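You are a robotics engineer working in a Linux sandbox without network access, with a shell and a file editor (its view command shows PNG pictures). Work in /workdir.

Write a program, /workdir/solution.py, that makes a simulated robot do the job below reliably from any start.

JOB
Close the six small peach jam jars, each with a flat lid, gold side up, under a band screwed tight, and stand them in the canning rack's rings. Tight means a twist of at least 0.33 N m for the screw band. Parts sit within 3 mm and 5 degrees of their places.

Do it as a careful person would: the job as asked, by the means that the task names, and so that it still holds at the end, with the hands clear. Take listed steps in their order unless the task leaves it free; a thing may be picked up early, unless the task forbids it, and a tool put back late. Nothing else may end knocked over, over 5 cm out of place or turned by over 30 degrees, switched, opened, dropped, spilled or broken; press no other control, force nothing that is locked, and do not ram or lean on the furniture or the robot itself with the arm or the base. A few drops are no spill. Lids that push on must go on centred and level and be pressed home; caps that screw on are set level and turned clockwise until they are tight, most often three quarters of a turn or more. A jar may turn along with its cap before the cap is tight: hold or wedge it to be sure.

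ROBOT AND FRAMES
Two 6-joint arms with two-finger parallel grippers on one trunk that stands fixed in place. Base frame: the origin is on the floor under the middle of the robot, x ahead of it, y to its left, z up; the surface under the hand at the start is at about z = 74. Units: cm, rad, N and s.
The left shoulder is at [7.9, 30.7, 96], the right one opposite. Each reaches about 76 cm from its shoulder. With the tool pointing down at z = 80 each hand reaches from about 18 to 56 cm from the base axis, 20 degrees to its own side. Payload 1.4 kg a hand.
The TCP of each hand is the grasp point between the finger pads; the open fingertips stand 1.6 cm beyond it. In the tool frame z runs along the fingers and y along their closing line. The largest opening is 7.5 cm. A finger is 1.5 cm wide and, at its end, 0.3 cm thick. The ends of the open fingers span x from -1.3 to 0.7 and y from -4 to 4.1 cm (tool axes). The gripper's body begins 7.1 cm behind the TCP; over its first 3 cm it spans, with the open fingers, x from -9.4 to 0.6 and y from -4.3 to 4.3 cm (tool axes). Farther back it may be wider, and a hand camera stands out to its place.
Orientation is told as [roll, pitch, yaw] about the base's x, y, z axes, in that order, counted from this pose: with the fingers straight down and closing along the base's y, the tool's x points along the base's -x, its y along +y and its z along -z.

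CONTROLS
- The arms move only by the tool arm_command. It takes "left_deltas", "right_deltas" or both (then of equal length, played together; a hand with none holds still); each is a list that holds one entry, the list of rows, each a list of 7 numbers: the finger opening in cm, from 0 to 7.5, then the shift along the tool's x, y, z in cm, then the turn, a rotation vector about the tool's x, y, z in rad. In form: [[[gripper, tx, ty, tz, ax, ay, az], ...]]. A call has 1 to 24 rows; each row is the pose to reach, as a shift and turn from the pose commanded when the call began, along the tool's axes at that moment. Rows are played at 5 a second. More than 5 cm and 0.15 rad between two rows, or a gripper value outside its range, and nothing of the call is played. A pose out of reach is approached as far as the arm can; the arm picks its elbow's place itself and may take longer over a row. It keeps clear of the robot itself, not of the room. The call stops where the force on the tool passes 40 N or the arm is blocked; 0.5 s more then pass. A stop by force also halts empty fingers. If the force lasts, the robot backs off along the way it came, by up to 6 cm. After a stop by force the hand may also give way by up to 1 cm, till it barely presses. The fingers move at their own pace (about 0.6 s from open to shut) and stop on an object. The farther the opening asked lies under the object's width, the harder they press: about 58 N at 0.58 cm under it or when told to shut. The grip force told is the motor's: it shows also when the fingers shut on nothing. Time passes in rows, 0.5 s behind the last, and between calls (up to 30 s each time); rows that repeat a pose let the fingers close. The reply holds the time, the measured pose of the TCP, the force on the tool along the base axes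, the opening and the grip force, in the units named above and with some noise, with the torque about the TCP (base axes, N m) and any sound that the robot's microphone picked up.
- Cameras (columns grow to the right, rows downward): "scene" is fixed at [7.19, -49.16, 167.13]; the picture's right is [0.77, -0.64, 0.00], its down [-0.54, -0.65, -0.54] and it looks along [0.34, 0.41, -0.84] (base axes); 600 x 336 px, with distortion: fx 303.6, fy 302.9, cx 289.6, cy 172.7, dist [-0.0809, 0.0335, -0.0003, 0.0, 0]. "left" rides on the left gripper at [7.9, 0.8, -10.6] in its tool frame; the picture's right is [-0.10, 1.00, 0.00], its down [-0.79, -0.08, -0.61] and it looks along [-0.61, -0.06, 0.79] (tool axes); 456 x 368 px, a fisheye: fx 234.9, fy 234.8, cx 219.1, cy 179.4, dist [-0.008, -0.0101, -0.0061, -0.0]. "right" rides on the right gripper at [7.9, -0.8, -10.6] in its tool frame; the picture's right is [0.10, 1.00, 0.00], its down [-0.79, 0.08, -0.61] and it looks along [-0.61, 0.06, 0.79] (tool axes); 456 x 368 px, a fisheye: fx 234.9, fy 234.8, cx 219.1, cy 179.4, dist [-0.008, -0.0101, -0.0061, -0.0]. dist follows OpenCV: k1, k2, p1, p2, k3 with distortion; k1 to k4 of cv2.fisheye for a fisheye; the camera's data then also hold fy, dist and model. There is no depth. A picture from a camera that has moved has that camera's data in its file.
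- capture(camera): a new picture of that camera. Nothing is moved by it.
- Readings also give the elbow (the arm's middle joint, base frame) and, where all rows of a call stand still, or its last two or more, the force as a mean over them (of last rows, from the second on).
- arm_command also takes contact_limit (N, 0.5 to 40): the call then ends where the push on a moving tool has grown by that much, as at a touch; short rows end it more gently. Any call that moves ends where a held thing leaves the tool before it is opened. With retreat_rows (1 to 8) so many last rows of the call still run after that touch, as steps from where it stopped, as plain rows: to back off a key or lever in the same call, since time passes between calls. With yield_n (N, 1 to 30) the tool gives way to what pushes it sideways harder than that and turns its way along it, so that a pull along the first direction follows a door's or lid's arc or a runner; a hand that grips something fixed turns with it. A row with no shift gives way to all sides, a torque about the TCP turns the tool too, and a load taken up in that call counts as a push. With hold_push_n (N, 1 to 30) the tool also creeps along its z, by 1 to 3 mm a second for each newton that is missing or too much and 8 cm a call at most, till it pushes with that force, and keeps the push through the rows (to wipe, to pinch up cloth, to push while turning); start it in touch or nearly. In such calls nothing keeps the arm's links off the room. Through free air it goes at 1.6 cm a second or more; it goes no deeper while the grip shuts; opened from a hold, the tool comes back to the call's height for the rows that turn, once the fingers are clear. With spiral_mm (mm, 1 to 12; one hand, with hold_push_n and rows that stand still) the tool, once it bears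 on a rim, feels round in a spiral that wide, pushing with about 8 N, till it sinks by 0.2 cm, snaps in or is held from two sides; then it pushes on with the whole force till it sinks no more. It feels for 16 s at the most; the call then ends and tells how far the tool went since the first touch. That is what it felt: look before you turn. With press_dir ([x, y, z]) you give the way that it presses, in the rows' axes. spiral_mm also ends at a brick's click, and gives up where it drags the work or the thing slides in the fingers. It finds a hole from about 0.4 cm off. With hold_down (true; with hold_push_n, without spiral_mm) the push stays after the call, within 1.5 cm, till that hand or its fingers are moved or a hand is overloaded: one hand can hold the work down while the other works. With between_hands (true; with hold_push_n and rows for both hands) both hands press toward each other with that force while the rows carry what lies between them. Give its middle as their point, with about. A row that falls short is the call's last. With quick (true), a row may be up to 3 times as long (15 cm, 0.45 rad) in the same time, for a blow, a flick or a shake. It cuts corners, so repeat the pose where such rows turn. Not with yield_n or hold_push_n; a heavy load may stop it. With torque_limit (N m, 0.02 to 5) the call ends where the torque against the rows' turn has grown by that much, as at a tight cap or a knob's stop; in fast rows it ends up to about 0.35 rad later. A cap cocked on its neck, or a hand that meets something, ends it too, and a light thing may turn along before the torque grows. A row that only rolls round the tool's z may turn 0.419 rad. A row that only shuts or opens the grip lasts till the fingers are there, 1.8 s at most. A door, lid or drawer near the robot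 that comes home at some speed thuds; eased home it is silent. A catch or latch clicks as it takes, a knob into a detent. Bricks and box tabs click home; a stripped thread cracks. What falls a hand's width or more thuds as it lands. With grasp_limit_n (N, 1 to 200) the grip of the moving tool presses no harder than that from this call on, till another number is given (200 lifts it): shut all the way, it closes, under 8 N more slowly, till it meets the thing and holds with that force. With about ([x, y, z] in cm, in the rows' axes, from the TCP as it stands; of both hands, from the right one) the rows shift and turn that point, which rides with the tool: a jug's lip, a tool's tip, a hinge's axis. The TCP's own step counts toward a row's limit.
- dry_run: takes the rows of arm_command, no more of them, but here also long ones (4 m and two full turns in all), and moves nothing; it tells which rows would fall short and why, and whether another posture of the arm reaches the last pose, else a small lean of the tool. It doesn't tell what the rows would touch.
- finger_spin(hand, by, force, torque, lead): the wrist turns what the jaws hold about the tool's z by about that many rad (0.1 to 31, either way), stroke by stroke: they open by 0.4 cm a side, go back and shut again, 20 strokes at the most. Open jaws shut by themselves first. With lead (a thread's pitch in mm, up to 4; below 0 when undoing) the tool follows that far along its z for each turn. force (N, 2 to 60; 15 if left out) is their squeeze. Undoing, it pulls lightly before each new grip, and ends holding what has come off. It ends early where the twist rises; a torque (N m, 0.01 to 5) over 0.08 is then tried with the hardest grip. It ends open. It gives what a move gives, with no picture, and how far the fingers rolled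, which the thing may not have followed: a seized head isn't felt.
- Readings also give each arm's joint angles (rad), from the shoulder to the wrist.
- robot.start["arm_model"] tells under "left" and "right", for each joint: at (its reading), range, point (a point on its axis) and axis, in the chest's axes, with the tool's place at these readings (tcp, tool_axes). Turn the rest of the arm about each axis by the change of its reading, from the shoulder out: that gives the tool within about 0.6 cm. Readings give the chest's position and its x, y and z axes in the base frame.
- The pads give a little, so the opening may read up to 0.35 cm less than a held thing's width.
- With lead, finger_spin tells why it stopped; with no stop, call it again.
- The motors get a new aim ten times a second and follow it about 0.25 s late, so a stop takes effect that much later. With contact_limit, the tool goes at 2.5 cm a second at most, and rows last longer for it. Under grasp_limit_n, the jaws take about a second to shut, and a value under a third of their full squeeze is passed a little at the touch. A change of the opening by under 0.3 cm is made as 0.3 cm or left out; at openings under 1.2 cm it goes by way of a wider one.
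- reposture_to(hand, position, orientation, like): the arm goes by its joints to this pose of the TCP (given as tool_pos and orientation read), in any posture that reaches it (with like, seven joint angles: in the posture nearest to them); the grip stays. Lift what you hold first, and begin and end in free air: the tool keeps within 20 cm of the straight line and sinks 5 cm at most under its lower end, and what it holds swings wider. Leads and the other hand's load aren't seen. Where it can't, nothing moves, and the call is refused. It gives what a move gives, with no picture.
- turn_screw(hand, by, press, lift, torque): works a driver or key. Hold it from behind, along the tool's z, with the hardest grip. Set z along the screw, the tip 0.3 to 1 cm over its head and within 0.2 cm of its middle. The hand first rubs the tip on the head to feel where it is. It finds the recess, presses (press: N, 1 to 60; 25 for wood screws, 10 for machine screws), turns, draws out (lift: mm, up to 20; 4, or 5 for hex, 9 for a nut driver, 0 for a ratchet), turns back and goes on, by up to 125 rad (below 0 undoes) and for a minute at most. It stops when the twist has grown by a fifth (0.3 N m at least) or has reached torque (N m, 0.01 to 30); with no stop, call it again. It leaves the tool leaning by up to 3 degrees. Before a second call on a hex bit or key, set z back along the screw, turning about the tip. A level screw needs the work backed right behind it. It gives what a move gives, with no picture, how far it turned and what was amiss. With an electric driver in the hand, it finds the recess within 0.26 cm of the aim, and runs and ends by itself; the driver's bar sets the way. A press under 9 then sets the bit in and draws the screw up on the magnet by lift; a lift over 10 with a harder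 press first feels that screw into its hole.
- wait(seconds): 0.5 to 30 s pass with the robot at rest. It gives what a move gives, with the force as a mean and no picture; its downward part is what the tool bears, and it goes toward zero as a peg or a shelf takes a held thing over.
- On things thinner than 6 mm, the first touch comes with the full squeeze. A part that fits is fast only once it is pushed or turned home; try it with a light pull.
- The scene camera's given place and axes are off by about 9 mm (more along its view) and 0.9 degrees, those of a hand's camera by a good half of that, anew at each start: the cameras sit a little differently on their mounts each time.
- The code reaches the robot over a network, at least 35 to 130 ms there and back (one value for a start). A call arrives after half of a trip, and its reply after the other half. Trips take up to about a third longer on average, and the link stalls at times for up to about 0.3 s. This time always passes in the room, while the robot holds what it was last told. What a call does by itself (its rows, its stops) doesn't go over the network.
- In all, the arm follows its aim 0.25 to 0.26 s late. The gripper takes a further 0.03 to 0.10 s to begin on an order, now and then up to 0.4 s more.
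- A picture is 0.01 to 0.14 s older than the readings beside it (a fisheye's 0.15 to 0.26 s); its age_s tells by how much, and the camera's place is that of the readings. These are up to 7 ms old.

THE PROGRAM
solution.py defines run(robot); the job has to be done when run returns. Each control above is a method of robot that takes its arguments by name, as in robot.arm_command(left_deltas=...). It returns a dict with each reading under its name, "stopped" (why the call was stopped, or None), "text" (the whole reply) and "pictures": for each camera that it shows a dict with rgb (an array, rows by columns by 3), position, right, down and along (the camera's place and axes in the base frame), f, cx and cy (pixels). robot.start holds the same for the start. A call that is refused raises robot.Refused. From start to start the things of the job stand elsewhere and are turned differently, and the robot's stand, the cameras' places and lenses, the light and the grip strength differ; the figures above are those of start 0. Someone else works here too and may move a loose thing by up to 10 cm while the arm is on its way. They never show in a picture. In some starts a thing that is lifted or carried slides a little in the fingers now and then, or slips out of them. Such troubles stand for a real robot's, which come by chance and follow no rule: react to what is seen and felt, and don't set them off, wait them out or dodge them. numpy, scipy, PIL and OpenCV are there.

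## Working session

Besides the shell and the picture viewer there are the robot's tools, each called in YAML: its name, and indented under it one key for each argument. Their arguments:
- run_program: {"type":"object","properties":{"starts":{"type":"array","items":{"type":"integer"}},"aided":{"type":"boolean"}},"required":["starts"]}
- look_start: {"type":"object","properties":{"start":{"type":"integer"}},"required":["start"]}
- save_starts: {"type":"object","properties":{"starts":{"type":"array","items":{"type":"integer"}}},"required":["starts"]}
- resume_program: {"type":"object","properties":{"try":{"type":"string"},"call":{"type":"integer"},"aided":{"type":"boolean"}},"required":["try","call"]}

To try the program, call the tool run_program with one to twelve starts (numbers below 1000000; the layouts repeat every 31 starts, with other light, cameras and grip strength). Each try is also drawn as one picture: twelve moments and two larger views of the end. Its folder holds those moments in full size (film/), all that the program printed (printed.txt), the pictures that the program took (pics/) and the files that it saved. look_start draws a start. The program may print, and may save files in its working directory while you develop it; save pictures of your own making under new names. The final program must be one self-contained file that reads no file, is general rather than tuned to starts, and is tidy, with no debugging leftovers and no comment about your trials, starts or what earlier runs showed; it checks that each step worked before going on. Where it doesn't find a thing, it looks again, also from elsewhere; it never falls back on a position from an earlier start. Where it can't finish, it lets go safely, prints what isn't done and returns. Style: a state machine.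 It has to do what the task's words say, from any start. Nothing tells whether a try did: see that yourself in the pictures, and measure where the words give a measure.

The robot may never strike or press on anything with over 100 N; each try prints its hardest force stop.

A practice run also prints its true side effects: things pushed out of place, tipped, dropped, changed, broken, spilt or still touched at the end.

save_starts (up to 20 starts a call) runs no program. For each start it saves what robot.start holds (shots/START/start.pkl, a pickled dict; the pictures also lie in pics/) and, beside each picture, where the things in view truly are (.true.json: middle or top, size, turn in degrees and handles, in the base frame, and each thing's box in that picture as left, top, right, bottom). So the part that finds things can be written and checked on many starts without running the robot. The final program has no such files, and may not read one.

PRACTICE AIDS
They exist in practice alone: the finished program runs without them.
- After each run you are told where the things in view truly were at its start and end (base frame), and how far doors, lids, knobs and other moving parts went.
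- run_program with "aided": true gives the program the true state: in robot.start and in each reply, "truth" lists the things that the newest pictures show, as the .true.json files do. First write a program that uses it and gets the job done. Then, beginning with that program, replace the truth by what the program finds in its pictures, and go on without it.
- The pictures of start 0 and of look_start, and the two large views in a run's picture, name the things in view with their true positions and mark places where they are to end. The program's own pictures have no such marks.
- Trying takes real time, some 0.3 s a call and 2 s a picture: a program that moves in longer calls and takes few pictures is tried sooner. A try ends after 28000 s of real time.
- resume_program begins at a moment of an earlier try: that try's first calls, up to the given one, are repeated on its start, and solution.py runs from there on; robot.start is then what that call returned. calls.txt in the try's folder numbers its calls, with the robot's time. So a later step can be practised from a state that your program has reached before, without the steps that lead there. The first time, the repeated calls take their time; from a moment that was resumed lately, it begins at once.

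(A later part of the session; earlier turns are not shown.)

```bash
cd /workdir; cat src/d_things.py src/f_survey.py
```

```text
# ---------------------------------------------------------------- finding the things

BOARD, POST = TABLE + 1.0, TABLE + 1.8      # the tops of the lids' board and of its posts
LEDGE, LEDGE_LEVELS = 16.5, (80.0, 86.5)    # the plate that bears the arms may reach over the table
CELL = 0.4
AREA = np.stack(np.meshgrid(np.arange(10, 90, CELL), np.arange(-68, 86, CELL), [0.0], indexing="ij"), -1)[:, :, 0]


def jam_paint(picture):
    return ramp(picture.colour, 0.25, 0.45) * ramp(picture.redness, 0.36, 0.44)


def gold_paint(picture):
    return ramp(picture.colour, 0.24, 0.38) * ramp(picture.redness, 0.44, 0.38)


def brass_paint(picture):
    return ramp(picture.colour, 0.07, 0.2) * ramp(picture.redness, 0.5, 0.42)


@dataclass(eq=False)
class Kind:
    """How a sort of thing looks and how it is held."""
    name: str
    shape: Shape
    paint: object       # marks the pixels that have its colour
    painted: tuple      # the radii between which its top has that colour
    feet: tuple         # the levels on which it may stand
    radius: float
    height: float
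    tip: float          # the fingertips' height over its foot when it is gripped
    hover: float        # the hand waits this far above that for a last look
    squeeze: float
    weight: float


OPEN_JAR = Kind("open jar", JAR, jam_paint, (0, 2.6), (TABLE,), 3.35, JAR_HEIGHT, 5.9, 5.2, 200, 4.2)
LIDDED_JAR = Kind("jar with a lid", LID_ON_JAR, gold_paint, (0, 3.1), (TABLE,), 3.35, 10.0, 5.9, 5.4, 200, 4.2)
BANDED_JAR = Kind("jar with a loose band", LOOSE_ON_JAR, gold_paint, (0, 3.3), (), 3.62, 10.9, 8.9, 2.6, 200, 4.3)
CLOSED_JAR = Kind("closed jar", BAND_ON_JAR, gold_paint, (0, 3.3), (TABLE, RACK_FLOOR), 3.62, 10.2, 7.4, 3.4, 200, 4.3)
FLAT_LID = Kind("lid", LID, gold_paint, (0, 3.1), (POST, TABLE), 3.35, 0.4, -0.1, 1.6, 12, 0.0)
SCREW_BAND = Kind("band", BAND, brass_paint, (2.9, 3.6), (TABLE,), 3.62, BAND_HEIGHT, 0.35, 1.8, 40, 0.0)
JARS = (OPEN_JAR, LIDDED_JAR, BANDED_JAR, CLOSED_JAR)
KINDS = (*JARS, FLAT_LID, SCREW_BAND)


@dataclass(eq=False)
class Thing:
    kind: Kind
    place: np.ndarray           # the middle of its foot, or of what it covers when it has fallen over
    off: np.ndarray = None      # how far it was seen to stand from the middle of its ring
    fallen: np.ndarray = None   # its pose, if it lies on its side
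    nudges: int = 0             # how often it has been moved in its ring
    troubles: int = 0

    @property
    def radius(self):
        return self.kind.radius if self.fallen is None else 5.6

    @property
    def top(self):
        return self.place + (self.kind.height if self.fallen is None else 6.8 + 9.0 * abs(self.fallen[2, 2])) * Z

    @property
    def centred(self):
        """Whether it is near enough to its ring's middle to be left alone."""
        return self.off is not None and np.hypot(*self.off[:2]) < min(0.14 + 0.02 * self.nudges, 0.24)


def suggestions(picture, kind, foot):
    """The places where the picture's colours suggest a thing of this kind."""
    level = foot + kind.shape.outline[-1][0, 2]
    points = AREA + [0, 0, level]
    pixels = picture.project(points)
    near = np.linalg.norm(points - picture.pose[:3, 3], axis=-1) < 2.5 * (picture.pose[2, 3] - level)
    paint = (picture.sample(kind.paint(picture), pixels) - 0.5) * (picture.sees(pixels) & near)
    radius = np.hypot(*np.mgrid[-13:14, -13:14]) * CELL
    low, high = kind.painted
    own = (radius >= low) & (radius <= high)
    others = [zone / zone.sum() for zone in (abs(radius - high - 1.15) < 0.45, radius < low - 1.3) if zone.any()]
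    score = cv2.filter2D(paint.astype(np.float32), -1, (own / own.sum() - np.mean(others, axis=0)).astype(np.float32))
    return AREA[(score > 0.35) & (score >= cv2.dilate(score, np.ones((9, 9), np.uint8)))] + [0, 0, foot]


def paint_share(picture, kind, place):
    """How much of the thing's top has its colour, or glares; None if it is not in view."""
    pixels = picture.project(place + circle(kind.painted[1] - 0.4, kind.shape.outline[-1][0, 2], 24))
    seen = picture.sees(pixels)
    paint = np.maximum(kind.paint(picture), ramp(picture.bright, 1.08, 1.18))
    return picture.sample(paint, pixels)[seen].mean() if seen.mean() > 0.6 else None


def find_jam(picture, place):
    """A jar's place, mended sideways by the jam that shows through its glass; None if it is not about there."""
    side = np.cross([0, 0, 1], picture.pose[:3, 3] - place)
    side /= np.linalg.norm(side)
    steps, shifts = np.arange(-6.0, 6.01, 0.05), np.arange(-1.5, 1.51, 0.05)
    jam = ramp(picture.colour, 0.12, 0.32) * ramp(picture.redness, 0.34, 0.42) * ramp(picture.redness, 0.8, 0.65)
    across = place + steps[:, None, None] * side + np.outer(np.arange(3.0, 6.1, 0.5), [0, 0, 1])
    profile = picture.sample(jam, picture.project(across)).mean(axis=1)
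    beyond = np.abs(steps - shifts[:, None]) - 3.1
    flanks = -beyond * np.exp(-(beyond / 0.8) ** 2)
    match = flanks @ profile / np.maximum(flanks, 0).sum(axis=1)
    return place + side * shifts[np.argmax(match)] if match.max() > 0.4 else None


def sight_things(picture):
    """What a picture may show: each a kind, a level, a place and a merit."""
    for kind in KINDS:
        for foot in kind.feet:
            for place in suggestions(picture, kind, foot):
                fit = fit_shape(picture, kind.shape, upright(place), reach=5.0, height=0.02)
                if fit.support > 0.55 and fit.seen > 0.6:
                    nearness = 30 / np.linalg.norm(fit.place - picture.pose[:3, 3])
                    yield kind, foot, fit.place, (fit.support - 0.53) * fit.seen * nearness ** 2


def find_things(pictures, sightings):
    """The things on which the pictures agree, the surest first."""
    claims = []
    for kind, foot, place, _ in sightings:
        places, merits = zip(*[(p, m) for k, f, p, m in sightings if k is kind and f == foot and gap(p, place) < 1.2])
        claims.append((sum(merits), Thing(kind, np.r_[np.average(places, axis=0, weights=merits)[:2], foot])))
    things = []
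    for merit, thing in sorted(claims, key=lambda claim: -claim[0]):
        if merit < 0.1 or any(gap(thing.place, other.place) < 5.5 for other in things):
            continue
        shares = [paint_share(p, thing.kind, thing.place) for p in pictures if gap(p.pose[:3, 3], thing.place) < 42]
        if thing.kind not in JARS or np.mean([share for share in shares if share is not None] or [1.0]) > 0.25:
            things.append(thing)
    return things


def lying(place, heading, slope):
    """The pose of a jar on its side, with its middle over this place; its top may rest on something."""
    R = about("z", heading) @ about("y", np.pi / 2 - slope)
    return frame(R, [*(place - 4.9 * R[:, 2])[:2], TABLE + 3.1 * np.cos(slope)])


def fit_fallen(picture, jar, pose):
    """How well the jar, on its side at about this pose, fits the picture, and its exact pose.

    Its band tells which end is the top; so does the place that it fell from."""
    shape = CLOSED_ON_SIDE if jar.kind in JARS[2:] else OPEN_ON_SIDE
    fit = fit_shape(picture, shape, pose, reach=12.0, tilt=np.array([0.2, 0.08]))
    top, foot = (picture.sample(gold_paint(picture), picture.project(apply(fit.pose, circle(3.5, z, 24)[8:17])))
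                 for z in (9.4, 1.0))
    away = (apply(fit.pose, 4.9 * Z) - (jar.place if jar.fallen is None else jar.fallen[:3, 3])) @ fit.pose[:3, 2]
    ends = 0.3 * np.mean(top - foot) if shape is CLOSED_ON_SIDE else 0.4 * min(np.sign(away), 0.0)
    return fit.support * min(1.0, 2 * fit.seen) + ends, fit.pose


def lay_down(jar, pose):
    jar.fallen, jar.place, jar.off = pose, np.r_[apply(pose, 4.9 * Z)[:2], TABLE], None
    jar.kind = OPEN_JAR if jar.kind is LIDDED_JAR else jar.kind


def stands_near(pictures, kind, place):
    fits = (fit_shape(picture, kind.shape, upright(place), reach=14.0, height=0.4) for picture in pictures)
    return any(fit.support > 0.7 and fit.seen > 0.6 for fit in fits)


def find_fallen(pictures, jar, others):
    """The pose at which a missing jar lies on its side, or None: the pictures agree on jam where no jar stands."""
    points, votes, views = AREA + (TABLE + 3.4) * Z, 0.0, 0.3
    for picture in pictures:
        pixels = picture.project(points)
        seen = picture.sees(pixels) & (gap(points, picture.pose[:3, 3]) < 1.5 * (picture.pose[2, 3] - TABLE))
        votes, views = votes + seen * picture.sample(jam_paint(picture), pixels), views + seen
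    blobs = gaussian_filter(votes / views, 2.0 / CELL) - gaussian_filter(votes / views, 5.0 / CELL)
    peaks = AREA[(blobs > 0.15) & (blobs >= cv2.dilate(blobs, np.ones((9, 9), np.uint8)))] + TABLE * Z
    for place in peaks[np.argsort(gap(peaks, jar.place))]:
        if any(gap(place, other.place) < 6.0 for other in others):
            continue
        shown = [picture for picture in pictures if picture.sees(picture.project(place + circle(5.0, 3.4, 8))).all()]
        shown = sorted(shown, key=lambda picture: gap(picture.pose[:3, 3], place))[:3]
        guesses = [fit_fallen(picture, jar, lying(place, heading, slope))
                   for picture, heading, slope in product(shown, np.arange(0, 6.2, 0.3), (0.05, 0.5))]
        trials = [[fit_fallen(picture, jar, pose) for picture in shown]
                  for _, pose in sorted(guesses, key=lambda fit: -fit[0])[:8]]
        fits = max(trials, key=lambda fits: sum(merit for merit, _ in fits), default=[(0.0, None)])
        merit, pose = max(fits, key=lambda fit: fit[0])
        if merit > 0.6 and not stands_near(shown, jar.kind, place):
            return pose
    return None


def rack_holes(picture):
    found = find_holes(picture)
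    return np.empty((0, 3)) if found is None else picture.on_plane(found[0], PLATE)


def hole_errors(rack, places):
    """How far each place lies from the nearest hole of a rack at this pose."""
    cells = apply(inverse(rack), places)[:, :2] / HOLE_PITCH + (HOLE_COUNT - 1) / 2
    return (cells - np.clip(np.round(cells), 0, HOLE_COUNT - 1)) * HOLE_PITCH @ rack[:3, :2].T


def is_astray(rack, holes):
    return len(holes) > 0 and np.mean(np.linalg.norm(hole_errors(rack, holes), axis=1) > 0.7) > 0.15


def rack_shift(picture, rack, near):
    """How far the holes round a place appear from where they belong, or None if too few of them show."""
    places = dark_spots(picture)[1]
    errors = hole_errors(rack, places[np.linalg.norm(places - near, axis=1) < 13.0])
    errors = errors[np.linalg.norm(errors, axis=1) < 0.7]
    if len(errors) < 5:
        return None
    agreeing = errors[np.linalg.norm(errors - np.median(errors, axis=0), axis=1) < 0.2]
    return agreeing.mean(axis=0) if len(agreeing) >= max(5, 0.6 * len(errors)) else None


def find_rack(views):
    """The rack's pose from the holes seen in several views, or None."""
    holes = max(views, key=len)
    distances, nearest = cKDTree(holes).query(holes, 3)
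    steps = (holes[nearest[:, 1:]] - holes[:, None])[distances[:, 1:] < 1.2 * HOLE_PITCH]
    R = rot([0, 0, np.angle(np.exp(4j * np.arctan2(steps[:, 1], steps[:, 0])).mean()) / 4])
    phase = np.angle(np.exp(2j * np.pi * (holes @ R)[:, :2] / HOLE_PITCH).mean(axis=0))
    grid = frame(R, R @ [*phase * HOLE_PITCH / (2 * np.pi), PLATE])
    rack = rack_in_grid(apply(inverse(grid), np.vstack(views)))
    return None if rack is None else grid @ rack


def find_ledge(picture):
    """How far forward the plate under the arms reaches, from a picture taken above its edge, where it is darkest."""
    xs, ys = np.arange(12.0, 21.0, 0.1), picture.pose[1, 3] + np.arange(-16.0, 16.0)
    reaches = []
    for z in LEDGE_LEVELS:
        pixels = picture.project(np.stack(np.meshgrid(xs, ys, [z]), -1)[:, :, 0])
        bright = np.average(picture.sample(picture.bright, pixels), axis=0, weights=picture.sees(pixels) + 1e-6)
        reaches.append(xs[bright < 1.08 * bright.min()].max())
    return float(np.clip(min(reaches) + 0.4, LEDGE - 2, LEDGE + 2.2))


# ---------------------------------------------------------------- moving about and looking round

CLEAR = TABLE + 17.0                        # the hand is above everything from this height on
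RACK_GUESSES = ((45, 8), (38, 8), (52, 8), (45, 22), (45, -6))
RACK_VIEWS = ((0.15, -0.7, 36), (0.3, -1.4, 32), (0.7, -0.6, 37), (0.8, 0.1, 35),      # lean, spin, distance
              (0.6, 0.9, 33), (0.3, 1.4, 34), (0.0, 0.6, 31), (0.1, 0.0, 29))
OVERVIEWS = {"left": ((-18, 30, 0.0), (-18, 40, 1.2), (6, -6, 0.0), (-2, 10, 1.2), (-2, 30, 1.2), (14, 30, 1.2),
                      (6, 40, 1.2), (-2, 30, -1.2), (-2, 50, -1.2), (-18, 50, -1.2)),   # x and y from the rack, spin
             "right": ((-10, -40, -1.2), (-18, -40, 0.0), (-10, -30, 0.0), (-18, -10, 0.0), (0, -12, 1.2),
                       (-2, -30, 1.2), (-10, -40, 1.2))}


def view_of(arm, target, distance, lean=0.0, spin=0.0):
    """A pose in free air, near the one wished for, from which the camera sees the target."""
    heading = arm.chain.heading_to(target)
    for more in sorted(np.arange(-0.48, 0.9, 0.08), key=abs):
        R = tool_axes(heading, lean + more, spin)
        T = frame(R, target - R @ (SIGHT * distance + arm.mount[:3, 3]))
        T = raised(T, max(0.0, CLEAR - min(T[2, 3], apply(T, arm.mount[:3, 3])[2])))
        if arm.chain.reaches(T, margin=0.12) and arm.chain.bend(T) < 2.5 and arm.chain.distance_to(T[:3, 3]) > 21:
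            return T
    return None


def try_to_go(scene, arm, goal):
    for find in [] if goal is None else [scene.route] if arm.hold is None else [scene.low_route, scene.route]:
        rows = find(arm, arm.pose, goal, arm.hold)
        if rows is not None:
            follow(arm, rows)
            return True
    return False


def follow(arm, rows):
    """Follow a way. Before a jar is raised over anything, make sure that it has not slid down on to the table."""
    load, halts = 0.0 if arm.hold is None else arm.hold.thing.kind.weight, []
    if load:
        low = (rows @ arm.hold.in_tool)[:, 2, 3] < TABLE + 3.0
        halts = [n + 1 for n in np.flatnonzero(low[:-1] & ~low[1:] & arm.can_halt(rows[:-1], arm.hold)) if n > 3]
    for part in np.split(rows, halts):
        arm.play([*part, part[-1]], load=load)
        if arm.unburdened:
            raise Setback("the jar has slid down in the fingers")


def go(scene, arm, goal):
    if not try_to_go(scene, arm, goal):
        raise Setback(f"the {arm.name} arm finds no free way")


def home_of(arm):
    """Out of the other arm's way, high over its own side."""
    heading, place = (0.6, [28.0, 45.0]) if arm.name == "left" else (-0.9, [23.0, -52.0])
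    return frame(tool_axes(heading, 0.2), [*place, CLEAR + 6])


def is_home(arm):
    return np.linalg.norm(arm.pose[:3, 3] - home_of(arm)[:3, 3]) < 2.0


def go_home(scene, arm):
    if not is_home(arm):
        go(scene, arm, home_of(arm))


def survey_rack(scene, arm):
    """Calibrate the arm on the rack's holes; returns the rack's pose as this arm knows it."""
    for x, y in RACK_GUESSES:
        if try_to_go(scene, arm, view_of(arm, np.array([x, y, PLATE]), 38, 0.3)):
            holes = arm.note_rack(arm.look())
            if holes is not None:
                break
    else:
        raise Setback("the rack is not to be seen")
    for sweep in range(4):
        for lean, spin, distance in RACK_VIEWS:
            middle = (holes.min(axis=0) + holes.max(axis=0)) / 2
            if try_to_go(scene, arm, view_of(arm, middle, distance + 2 * sweep, lean, spin * (1 - 0.2 * sweep))):
                picture = arm.look()
                more = arm.note_rack(picture)
                holes = holes if more is None else np.vstack([holes, more])
        rack = arm.calibrate(picture) if len(arm.rack_views) >= 8 else None
        if rack is not None:
            return rack
    raise Setback(f"the {arm.name} arm could not be calibrated")


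def calibrate_arms(scene, arms):
    """Calibrate both arms and give them one frame; returns the rack's pose in it."""
    racks = []
    for arm in arms:
        racks.append(survey_rack(scene, arm))
        go_home(scene, arm)
    if racks[0][:3, 0] @ racks[1][:3, 0] < 0:
        racks[1] = turned(racks[1], about("z", np.pi))
    rack = between(*racks, 0.5)
    for arm, own in zip(arms, racks):
        arm.chain.base = rack @ inverse(own) @ arm.chain.base
    return rack


def measure_ledge(scene, arms):
    reaches = []
    for arm, y in zip(arms, (18.0, -8.0)):
        go(scene, arm, view_of(arm, np.array([26.0, y, TABLE]), 36))
        reaches.append(find_ledge(arm.look()))
        go_home(scene, arm)
    return max(reaches)


def overview(scene, arm, sweep):
    """Pictures of the arm's side of the table and of where missing jars were, from other sides in each sweep."""
    targets = [(np.array([max(scene.rack[0, 3] + x, 27.0), scene.rack[1, 3] + y, TABLE]), spin)
               for x, y, spin in OVERVIEWS[arm.name]]
    targets += [(jar.place + 4.0 * Z, 0.0) for jar in scene.lost if arm.chain.distance_to(jar.place) < 62]
    pictures = []
    for target, spin in targets:
        view = view_of(arm, target, 36, 0.0, (spin, -spin or 0.9, -0.9 * (spin == 0))[sweep])
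        if view is not None and scene.allows(arm, view[None, None], margin=1.0)[0] and try_to_go(scene, arm, view):
            pictures.append(arm.look())
    go_home(scene, arm)
    return pictures
```

```bash
cd /workdir; cat src/e_plan.py
```

```text
# ---------------------------------------------------------------- planning grips and ways

COUNT = 6
RING_TOP = TABLE + 3.2
TABLE_SPACE = (45.0, 0.0), 100.0, TABLE + 11.5      # a column that holds all the things, wherever they are
TABLE_REACH = 51.0                          # things stand safely this far to either side of the rack
RINGS = np.array([[x, y, RACK_FLOOR - PLATE] for x in (-9.65, 0.0, 9.65) for y in (-4.8, 4.8)])
HOLD = np.array([-0.3, 0.0, 0.75])          # a held thing's axis goes through this point of the tool,
LID_HOLD = np.array([0.1, 0.0, 1.35])       # and a lid's through this one
PRESS = 8.0                                 # N, on a band while it finds its thread
DIP = 1.3                                   # a load may pass this much lower than it is aimed
TIP_CORNERS = np.array([[0.65, 0.0, 1.6], [-1.0, 0.0, 1.6]])
SIGHT = np.array([-0.26, 0.0, 0.966])       # the middle of the camera's clear view, in the tool's axes,
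SIGHT_PAST = np.array([-0.14, 0.0, 0.99])   # and of its view past a held thing
LEANS = (0.3, 0.45, 0.15, 0.6, 0.75, 0.0, 0.9, 1.05, 1.2, -0.15, -0.3, -0.45, -0.6)
SWINGS = np.array([0.0, 0.25, -0.25, 0.5, -0.5, 0.8, -0.8, 1.1, -1.1, 1.45, -1.45, 1.8, -1.8])
LEAST_BEND, EASY_BEND = 0.3, 0.9            # of the elbow: a stretched arm moves and feels less exactly
FULL_STROKE = np.linspace(1.9, -1.9, 20)


def hand_points():
    """Points on the open hand with its wrist and camera, in the tool's frame."""
    points = [(x, 0.0, -12.4) for x in (0.0, 2.0, 4.0, 6.0)]
    points += product((6.9, 9.7), (-2.2, 0.0, 2.2), (-13.7, -10.8))
    for z, back, side in ((1.6, -1.0, 4.1), (0.0, -2.3, 4.3), (-2.0, -3.9, 4.7), (-3.5, -5.4, 5.4),
                          (-5.0, -9.4, 7.2), (-7.0, -9.4, 7.2), (-9.0, -9.4, 4.5)):
        across = (-side, side) if z > -4 else np.linspace(-side, side, 5)
        points += product(np.linspace(back, 0.65, int((0.65 - back) / 2.5) + 2), across, [z])
    wrist = [circle(r, z, 8) - [4.4, 0, 0] for r, z in ((3, -13), (3, -17), (3.5, -21), (4.5, -25), (4.5, -29))]
    return np.vstack([points, *wrist])


HAND = hand_points()
LEEWAY = np.minimum(0.05 + 0.15 * (1.6 - HAND[:, 2]), 0.9)


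def ledge_room(points, ledge):
    return np.maximum(points[..., 0] - ledge, np.abs(points[..., 2] - np.mean(LEDGE_LEVELS)) - np.ptp(LEDGE_LEVELS) / 2)


def body_room(points):
    """How far each point is from the ledge and the arms' feet, where the robot itself takes them to be."""
    x, y, z = np.moveaxis(points, -1, 0)
    return np.minimum(ledge_room(points, LEDGE), np.maximum(np.hypot(x - 6, np.abs(y) - 30) - 7.1, z - 102))


class Hold:
    """A thing and its pose in the tool's frame."""

    def __init__(self, thing, lean, tip=None):
        self.thing, self.lean = thing, lean
        R = tool_axes(0.0, lean)
        if tip is None:
            tip = thing.kind.tip if thing.place[2] > BOARD else max(thing.kind.tip, 0.1)
        point = LID_HOLD if thing.kind is FLAT_LID and lean > 0 else HOLD
        self.in_tool = frame(R.T, point + R[2] * (min((TIP_CORNERS - point) @ R[2]) - tip))
        self.origin = None              # the place and the swing at which it was taken
        self.slid = 0.0                 # how much lower it may hang

    def pose(self, arm, place, swing):
        """The tool's pose with the thing upright at this place, swung off the line from the shoulder."""
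        return frame(about("z", arm.chain.heading_to(place) + swing), place) @ inverse(self.in_tool)

    @property
    def points(self):
        kind = self.thing.kind
        levels = np.linspace(-self.slid, kind.height, 3)
        return apply(self.in_tool, np.vstack([circle(kind.radius, z, 12) for z in levels]))


@dataclass
class Move:
    """A plan to carry a thing to a place."""
    arm: Arm
    hold: Hold
    pick: float         # the tool's swing where it takes the thing
    place: np.ndarray
    drop: float         # and where it puts it


def covered_kind(known, looks_banded, spare_bands):
    """How far on a covered jar is. A band is hard to tell from afar, so the number of loose ones must agree."""
    if known is OPEN_JAR or (known is BANDED_JAR and not looks_banded and spare_bands > 0):
        return LIDDED_JAR
    return BANDED_JAR if known is LIDDED_JAR and looks_banded and spare_bands < 0 else known


class Scene:
    """What stands on the table and round it, and the free ways between."""

    def __init__(self):
        self.rack, self.ledge = upright([60.0, 8.0, PLATE]), LEDGE      # until they are measured
        self.things = []
        self.lost = []                  # jars that the last survey has missed
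        self.posts = []
        self.barriers = []              # upright columns to keep out of: place, radius and top
        self.footholds = []             # every place where a thing has stood: the table is there

    def of(self, *kinds):
        return [thing for thing in self.things if thing.kind in kinds]

    @property
    def rings(self):
        return apply(self.rack, RINGS)

    def ring_at(self, place):
        return next((ring for ring in self.rings if gap(ring, place) < 2.0), None)

    def standing(self, place):
        """The place at the nearest of the levels on which things stand there."""
        levels = np.array([TABLE if self.ring_at(place) is None else RACK_FLOOR, POST, TABLE + LID_SEAT])
        return np.r_[place[:2], levels[np.argmin(np.abs(levels - place[2]))]]

    @property
    def front(self):
        """From this x on, a carried thing is surely over the table."""
        return min((mark[0] for mark in self.footholds + self.posts), default=0.0) - 1.0

    def update(self, known, seen):
        """Take over what a survey has found, with what is known of those things."""
        jars = [thing for thing in seen if thing.kind in JARS][:COUNT]
        spare_bands = sum(thing.kind is SCREW_BAND for thing in seen) - sum(old.kind in JARS[:2] for old in known)
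        for thing in sorted(seen, key=lambda thing: min((gap(thing.place, old.place) for old in known), default=0)):
            alike = [old for old in known if old.kind is thing.kind or (old.kind in JARS and thing.kind in JARS)]
            old = min(alike, key=lambda old: gap(old.place, thing.place), default=None)
            if old is None or gap(old.place, thing.place) > 12.0:
                old = Thing(BANDED_JAR if thing.kind is CLOSED_JAR else thing.kind, thing.place)
            known = [other for other in known if other is not old]
            if thing.kind in JARS[1:]:
                thing.kind = covered_kind(old.kind, thing.kind is CLOSED_JAR, spare_bands)
            thing.troubles, thing.nudges = old.troubles, old.nudges
            thing.off = old.off if gap(old.place, thing.place) < 0.8 else None
        for jar in jars:
            jar.place[2] = TABLE if self.ring_at(jar.place) is None else RACK_FLOOR
        self.things, self.lost = jars, [old for old in known if old.kind in JARS][:COUNT - len(jars)]
        for kind, count in self.needs().items():
            self.things += [thing for thing in seen if thing.kind is kind][:count]
        for thing in self.things:
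            marks = self.posts if thing.place[2] > BOARD else self.footholds
            if all(gap(thing.place, mark) > 3.0 for mark in marks):
                marks.append(thing.place)

    def needs(self):
        """How many loose lids and bands there must be."""
        return {FLAT_LID: COUNT - len(self.of(*JARS[1:])), SCREW_BAND: COUNT - len(self.of(*JARS[2:]))}

    @property
    def complete(self):
        return len(self.of(*JARS)) == COUNT and all(len(self.of(kind)) >= count for kind, count in self.needs().items())

    @contextmanager
    def keeping_out(self, place, radius, top):
        self.barriers.append((place, radius, top))
        try:
            yield
        finally:
            self.barriers.pop()

    @contextmanager
    def supposing(self, thing, place, kind=None):
        """For planning ahead: the scene with one thing elsewhere, or further on."""
        before = thing.place, thing.kind
        thing.place, thing.kind = place, kind or thing.kind
        try:
            yield
        finally:
            thing.place, thing.kind = before

    @contextmanager
    def with_only(self, things):
        before, self.things = self.things, things
        try:
            yield
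        finally:
            self.things = before

    def room(self, points, without=None, floor=True):
        """How far each point is from the nearest obstacle, but for the thing left out."""
        x, y, z = np.moveaxis(points, -1, 0).copy()
        along, across, _ = np.moveaxis(np.abs(apply(inverse(self.rack), points)), -1, 0)
        rack = np.minimum(np.maximum(along - 14.2, across - 9.2), np.maximum(along - 17, across - 4))
        room = np.minimum.reduce([
            np.maximum(rack, z - RING_TOP),
            ledge_room(points, self.ledge),
            np.maximum(np.interp(y, *self.back()) + 0.4 * (z - TABLE) - x, np.abs(y - self.rack[1, 3]) - 38),
            z - TABLE + (0 if floor else 99)])
        columns = [(thing.place, thing.radius, thing.top[2]) for thing in self.things if thing is not without]
        columns += [(post, 6.3, BOARD) for post in self.posts]
        columns += [((6 + self.ledge - LEDGE, side), 6.3, 106.0) for side in (-30, 30)]       # the shoulders
        low, high = np.array([[x.min(), y.min(), z.min()], [x.max(), y.max(), z.max()]]) + [[-3], [3]]
        for (u, v, *_), radius, top in columns + self.barriers:
            if low[2] < top and low[0] - radius < u < high[0] + radius and low[1] - radius < v < high[1] + radius:
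                room = np.minimum(room, np.maximum(np.sqrt((x - u) ** 2 + (y - v) ** 2) - radius, z - top))
        return room

    def back(self):
        """For each y, the x up to which the table is free: the card stands behind the rack and the things."""
        ys = np.arange(-60.0, 80.0, 2.0)
        marks = np.array([self.rack[:3, 3], *self.footholds, *self.posts])
        behind_things = np.where(np.abs(ys[:, None] - marks[:, 1]) < 11, marks[:, 0] + 6.0, 0).max(axis=1)
        return ys, np.maximum(behind_things, self.rack[0, 3] + np.abs(self.rack[0, :2]) @ [16.0, 9.2] + 5.5)

    def allows(self, arm, poses, without=None, margin=0.0, bend=LEAST_BEND, push=0.0):
        """For each run of poses: whether the arm reaches them all and the hand touches nothing there.

        The robot also refuses aims that lie in its own body, as they may while the hand presses."""
        good = arm.chain.reaches(poses, bend=bend).all(axis=-1)
        if good.any():
            poses = poses[good].reshape(-1, 4, 4)
            free = self.room(apply(poses, HAND), without) >= LEEWAY + margin
            free &= body_room(apply(arm.chain.aim(arm.chain.true_joints(poses), push), HAND)) > 0.1 * push
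            good[good] = free.reshape(good.sum(), -1).all(axis=1)
        return good

    def swings(self, arm, hold, place, **demands):
        """The swings at which the hand can come down to hold a thing at this place, and lift it."""
        heights = np.linspace(0, max(self.lift(place), hold.thing.kind.hover) + 0.8, 3)
        poses = np.stack([raised(hold.pose(arm, place, SWINGS), height) for height in heights], axis=1)
        return list(SWINGS[self.allows(arm, poses, hold.thing, **demands)])

    def lead(self, arm, hold, swing):
        """How far in front of a band, or behind it, the fingers can come down: they only just span its middle."""
        goal, kind = hold.pose(arm, hold.thing.place, swing), hold.thing.kind
        leads = np.outer([2.5, 2.0, -3.2, 1.5, 0.0] if kind.radius > 3.5 else [0.0], np.cross(goal[:3, 1], Z))
        ways = shifted(goal, leads[:, None] + np.outer([kind.hover + 0.5, kind.height - kind.tip - 0.6], Z))
        return next(iter(leads[self.allows(arm, ways, hold.thing, bend=0.55)]), leads[-1])

    def stroke(self, arm, hold, place, without, height=0.0, **demands):
        """The longest clockwise run of swings through which the hand can turn what it holds at this place."""
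        poses = hold.pose(arm, place, FULL_STROKE)
        good = self.allows(arm, np.stack([poses, raised(poses, height)], axis=1), without, **demands)
        runs = np.split(np.arange(len(good)), np.flatnonzero(~good))
        return max((list(FULL_STROKE[run[good[run]]]) for run in runs), key=len)

    def lifted(self, arm, hold, place, swing):
        """The pose at which a thing is just clear of its place, and of the ledge."""
        forward = max(0.0, self.ledge + hold.thing.kind.radius + 1.8 - place[0])
        return shifted(hold.pose(arm, place, swing), [forward, 0.0, self.lift(place) + hold.slid])

    def lift(self, place):
        return 2.5 if self.ring_at(place) is None else RING_TOP + 1.3 - RACK_FLOOR

    def clearance(self, poses, ends, hold, spare=1.8):
        """For each pose of a way: whether the hand and its load have room to spare, and whether they at least pass."""
        travelled = np.linalg.norm(poses[..., None, :3, 3] - ends[:, :3, 3], axis=-1)

        def clear(points, dip, spare):
            least, room = (self.room(apply(T, points) - dip * Z, hold and hold.thing).min(-1) for T in (ends, poses))
            wishes = (least + 0.15 * travelled).min(axis=-1), least.min()
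            return np.array([room + 0.15 >= np.minimum(wish, spare) for wish in wishes])

        if hold is None:
            return clear(HAND, 0.0, spare)
        return clear(np.vstack([HAND, hold.points]), 0.0, spare) & clear(hold.points[:12], DIP, 0.6)

    def low_route(self, arm, start, goal, hold):
        """The rows that carry a jar close over the table, round the other jars rather than over them, or None."""
        chain, jar, ends = arm.chain, hold.thing, np.array([start, goal])
        held = ends @ hold.in_tool
        places = held[:, :3, 3]
        if jar.kind not in JARS or places[:, 2].max() > RING_TOP + 2.5 or gap(*places) < 3.0:
            return None
        swings = np.angle((held[:, 0, 0] + 1j * held[:, 1, 0]) / np.exp(1j * chain.heading_to(places)))

        def poses_at(spots):
            behind, ahead = gap(spots, places[0]), gap(spots, places[1])
            return hold.pose(arm, spots, (swings[0] * ahead + swings[1] * behind) / (ahead + behind))

        cells = AREA[::4, ::4] + (RING_TOP + 1.8) * Z
        free = (cells[..., 0] > self.front) & chain.reaches(poses_at(cells), margin=0.2)
        free |= gap(cells[:, :, None], places).min(axis=-1) < 3.0
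        costs = np.full(free.shape, np.inf)
        low, high = (self.clearance(poses_at(cells[free] + rise * Z), ends, hold)[0] for rise in (0.0, 7.5))
        costs[free] = np.select([low, high], [1.0, 8.0], 60.0)
        path = cheapest_path(cells, costs + 2 * ramp(self.room(cells + 6 * Z, jar), 7.5, 5.0), *places)
        if path is None:
            return None
        levels, run = np.arange(2.5, 17.0, 0.5), np.r_[0, np.cumsum(gap(path[1:], path[:-1]))]
        path[:, 2] = TABLE
        roomy = self.clearance(poses_at(path[:, None] + levels[:, None] * Z), ends, hold)[0]
        needs = np.where(roomy, levels[0], levels + 0.5).max(axis=1)
        path[:, 2] += np.max(needs - 0.8 * np.maximum(np.abs(run - run[:, None]) - 2.0, 0), axis=1)

        def way(share):
            return poses_at(np.stack([np.interp(share * run[-1], run, values) for values in path.T], axis=-1))

        first, last = way(np.array([0.0, 1.0]))
        rows = np.vstack([line(start, first, 1.5), paced(way, 2.0), line(last, goal, 1.5)])
        passable = chain.reaches(rows, 0.02, 0.15) & self.clearance(rows, ends, hold, 1.3)[1]
        return rows if passable.all() and roomy[:, -1].all() else None

    def route(self, arm, start, goal, hold=None):
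        """The rows of the lowest free way over the things from start to goal, or None."""
        chain, ends = arm.chain, np.array([start, goal])
        heavy = hold is not None and hold.thing.kind in JARS
        radii = chain.distance_to(ends[:, :3, 3])

        def over(T, level, limit):
            """T at this level, drawn in to this radius and leant forward as far as the reach demands."""
            out, radius = (T[:3, 3] - chain.shoulder) * [1, 1, 0], chain.distance_to(T[:3, 3])
            place = [*(chain.shoulder + out * np.clip(radius, 23, limit) / radius)[:2], level]
            leans = np.outer(np.arange(0.0, 0.35 if heavy else 0.8, 0.1), np.cross(out, Z) / radius)
            poses = frame(Rotation.from_rotvec(leans).as_matrix() @ T[:3, :3], place)
            return next(iter(poses[chain.reaches(poses, margin=0.02, bend=0.2)]), None)

        def straight_up(T, level):
            """A load is raised and lowered straight, so that it would fall back on its place if it slipped."""
            poses = raised(T, np.linspace(level - T[2, 3], 0, 8) if hold else [0.0])
            return next(iter(poses[chain.reaches(poses, margin=0.02, bend=0.2)]), T)

        makeshifts = []
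        for rise, limit in [(None, 99), *product((0, 3, 6, 9, 12, 16), (99, 60, 52, 44, 36))]:
            if radii.max() < limit < 99:
                continue
            marks, level = [start, goal], ends[:, 2, 3].max() + (rise or 0)
            if rise is not None:
                marks[1:1] = straight_up(start, level), *(over(T, level, limit) for T in ends), straight_up(goal, level)
                if any(T is None for T in marks):
                    continue
            marks = [A for A, B in zip(marks, marks[1:]) if A is start or np.linalg.norm((B - A)[:3, 3]) > 0.5] + [goal]
            marks[1:-1] = [T for T in marks[1:-1] if np.linalg.norm((T - start)[:3, 3]) > 0.5]
            rows = np.vstack([arm.sweep(A, B, 2.5 if heavy else 3.5) for A, B in zip(marks, marks[1:])])
            roomy, passable = map(all, self.clearance(rows, ends, hold))
            over_table = hold is None or rows[:, 0, 3].min() > min(self.front, *ends[:, 0, 3]) - 1.0
            if roomy and over_table:
                return rows
            if passable:
                makeshifts.append((not roomy, not over_table, len(makeshifts), rows))
        return min(makeshifts)[-1] if makeshifts else None

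    def viewpoints(self, arm, thing, distance, axes):
        """Free poses from which the camera sees the thing's top unhidden; those with the given axes first."""
        wishes = sorted(product(LEANS, SWINGS), key=lambda wish: abs(wish[0] - 0.1) + 0.4 * abs(wish[1]))
        lean, swing = np.transpose(wishes)
        R = np.repeat([*axes, *tool_axes(arm.chain.heading_to(thing.place) + swing, lean)], 2, axis=0)
        sights = np.outer(np.resize([distance, distance + 7], len(R)), SIGHT_PAST if arm.hold else SIGHT)
        poses = frame(R, thing.top - np.einsum("nij,nj->ni", R, sights + arm.mount[:3, 3]))
        for T in poses[arm.chain.reaches(poses)]:
            rays = np.linspace(thing.top + circle(2.5, 0, 6), apply(T, arm.mount[:3, 3]), 20)[3:]
            if self.allows(arm, T[None, None], margin=1.2)[0] and self.room(rays, thing).min() > 0:
                yield T

    def spots(self, thing):
        """Free places on the table for a thing, with the room to spare round it: little at the table's ends."""
        low, high = np.min(self.footholds + self.posts, axis=0), np.max(self.footholds + self.posts, axis=0)
        x, y = self.rack[:2, 3]
        xs = np.arange(min(low[0], x - np.abs(self.rack[0, :2]) @ [14.0, 9.2] + 3.0) - 0.5, max(high[0], x + 18.0))
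        ys = np.arange(min(low[1], y - TABLE_REACH), max(high[1], y + TABLE_REACH))
        places = np.stack(np.meshgrid(xs, ys, [TABLE]), -1).reshape(-1, 3)
        spare = np.minimum(self.room(places - 9 * Z, thing, floor=False), places[:, 0] - self.ledge) - thing.kind.radius
        spare = np.where(np.all((places <= high) & (places[:, 1:2] >= low[1]), axis=1), spare, np.minimum(spare, 1.5))
        return places[spare > 1.0], spare[spare > 1.0]

    def moves(self, arms, thing, places):
        """For each of these places in turn, the handiest move of the thing to it, if one of the arms can manage it.

        After trouble with the thing, it is gripped another way."""
        def handy(arm, hold, place):
            swings = np.array(self.swings(arm, hold, place))
            poses = raised(hold.pose(arm, place, swings), 4.0)
            stretch = np.maximum(EASY_BEND - arm.chain.bend(poses), 0)
            return sorted(zip(0.6 * np.abs(swings) + 2.5 * stretch + 0.5 * ~arm.can_halt(poses, hold), swings))[:3]

        holds = [Hold(thing, lean) for lean in LEANS]
        grips = [(arm, hold, handy(arm, hold, thing.place)) for arm, hold in product(arms, holds)]
        grips = [grip for grip in grips if grip[2]]
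        ideal = 0.3 if thing.kind in JARS else 0.0      # flat things are measured best from straight above
        for place in places if grips else ():
            options = [(a + b + abs(hold.lean - ideal) + 0.2 * arms.index(arm), Move(arm, hold, pick, place, drop))
                       for arm, hold, picks in grips
                       for (a, pick), (b, drop) in product(picks, handy(arm, hold, place))]
            found = {}
            for _, move in sorted(options, key=lambda option: option[0])[:20 + 10 * (thing.troubles % 3)]:
                if len(found) <= thing.troubles % 3 and (move.arm, move.hold) not in found and self.has_route(move):
                    found[move.arm, move.hold] = move
            yield from list(found.values())[-1:]

    def has_route(self, move):
        arm, hold = move.arm, move.hold
        ends = self.lifted(arm, hold, hold.thing.place, move.pick), self.lifted(arm, hold, move.place, move.drop)
        return self.route(arm, *ends, hold) is not None


def cheapest_path(cells, costs, start, goal):
    """A smooth line from start to goal through a grid of cells that cost this much to cross, or None."""
    here, there = (np.unravel_index(np.argmin(gap(cells, end)), costs.shape) for end in (start, goal))
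    steps, totals = np.hypot(*np.mgrid[-1:2, -1:2]), np.full(costs.shape, np.inf)
    totals[there] = 0.0
    for _ in range(2 * max(costs.shape)):
        totals = np.minimum(totals, grey_erosion(totals, structure=-steps) + costs - 1)
    if np.isinf(totals[here]):
        return None
    path, totals = [start], np.pad(totals, 1, constant_values=np.inf)
    while here != there:
        around = totals[here[0]:here[0] + 3, here[1]:here[1] + 3] + np.where(steps > 0, steps, np.inf)
        here = tuple(np.add(here, np.unravel_index(np.argmin(around), (3, 3))) - 1)
        path.append(goal if here == there else cells[here])
    chord = np.linspace(start, goal, len(path))
    bow = gaussian_filter1d(np.vstack([-(path - chord)[:0:-1], path - chord, -(path - chord)[-2::-1]]), 1.5, axis=0)
    return chord + bow[len(path) - 1:2 * len(path) - 1]


def best_apart(places, costs, count, apart=3.0):
    """The cheapest places that are not too near each other."""
    for _ in range(count):
        if not np.isfinite(costs).any():
            return
        place = places[np.argmin(costs)]
        costs = np.where(gap(places, place) < apart, np.inf, costs)
        yield place
```

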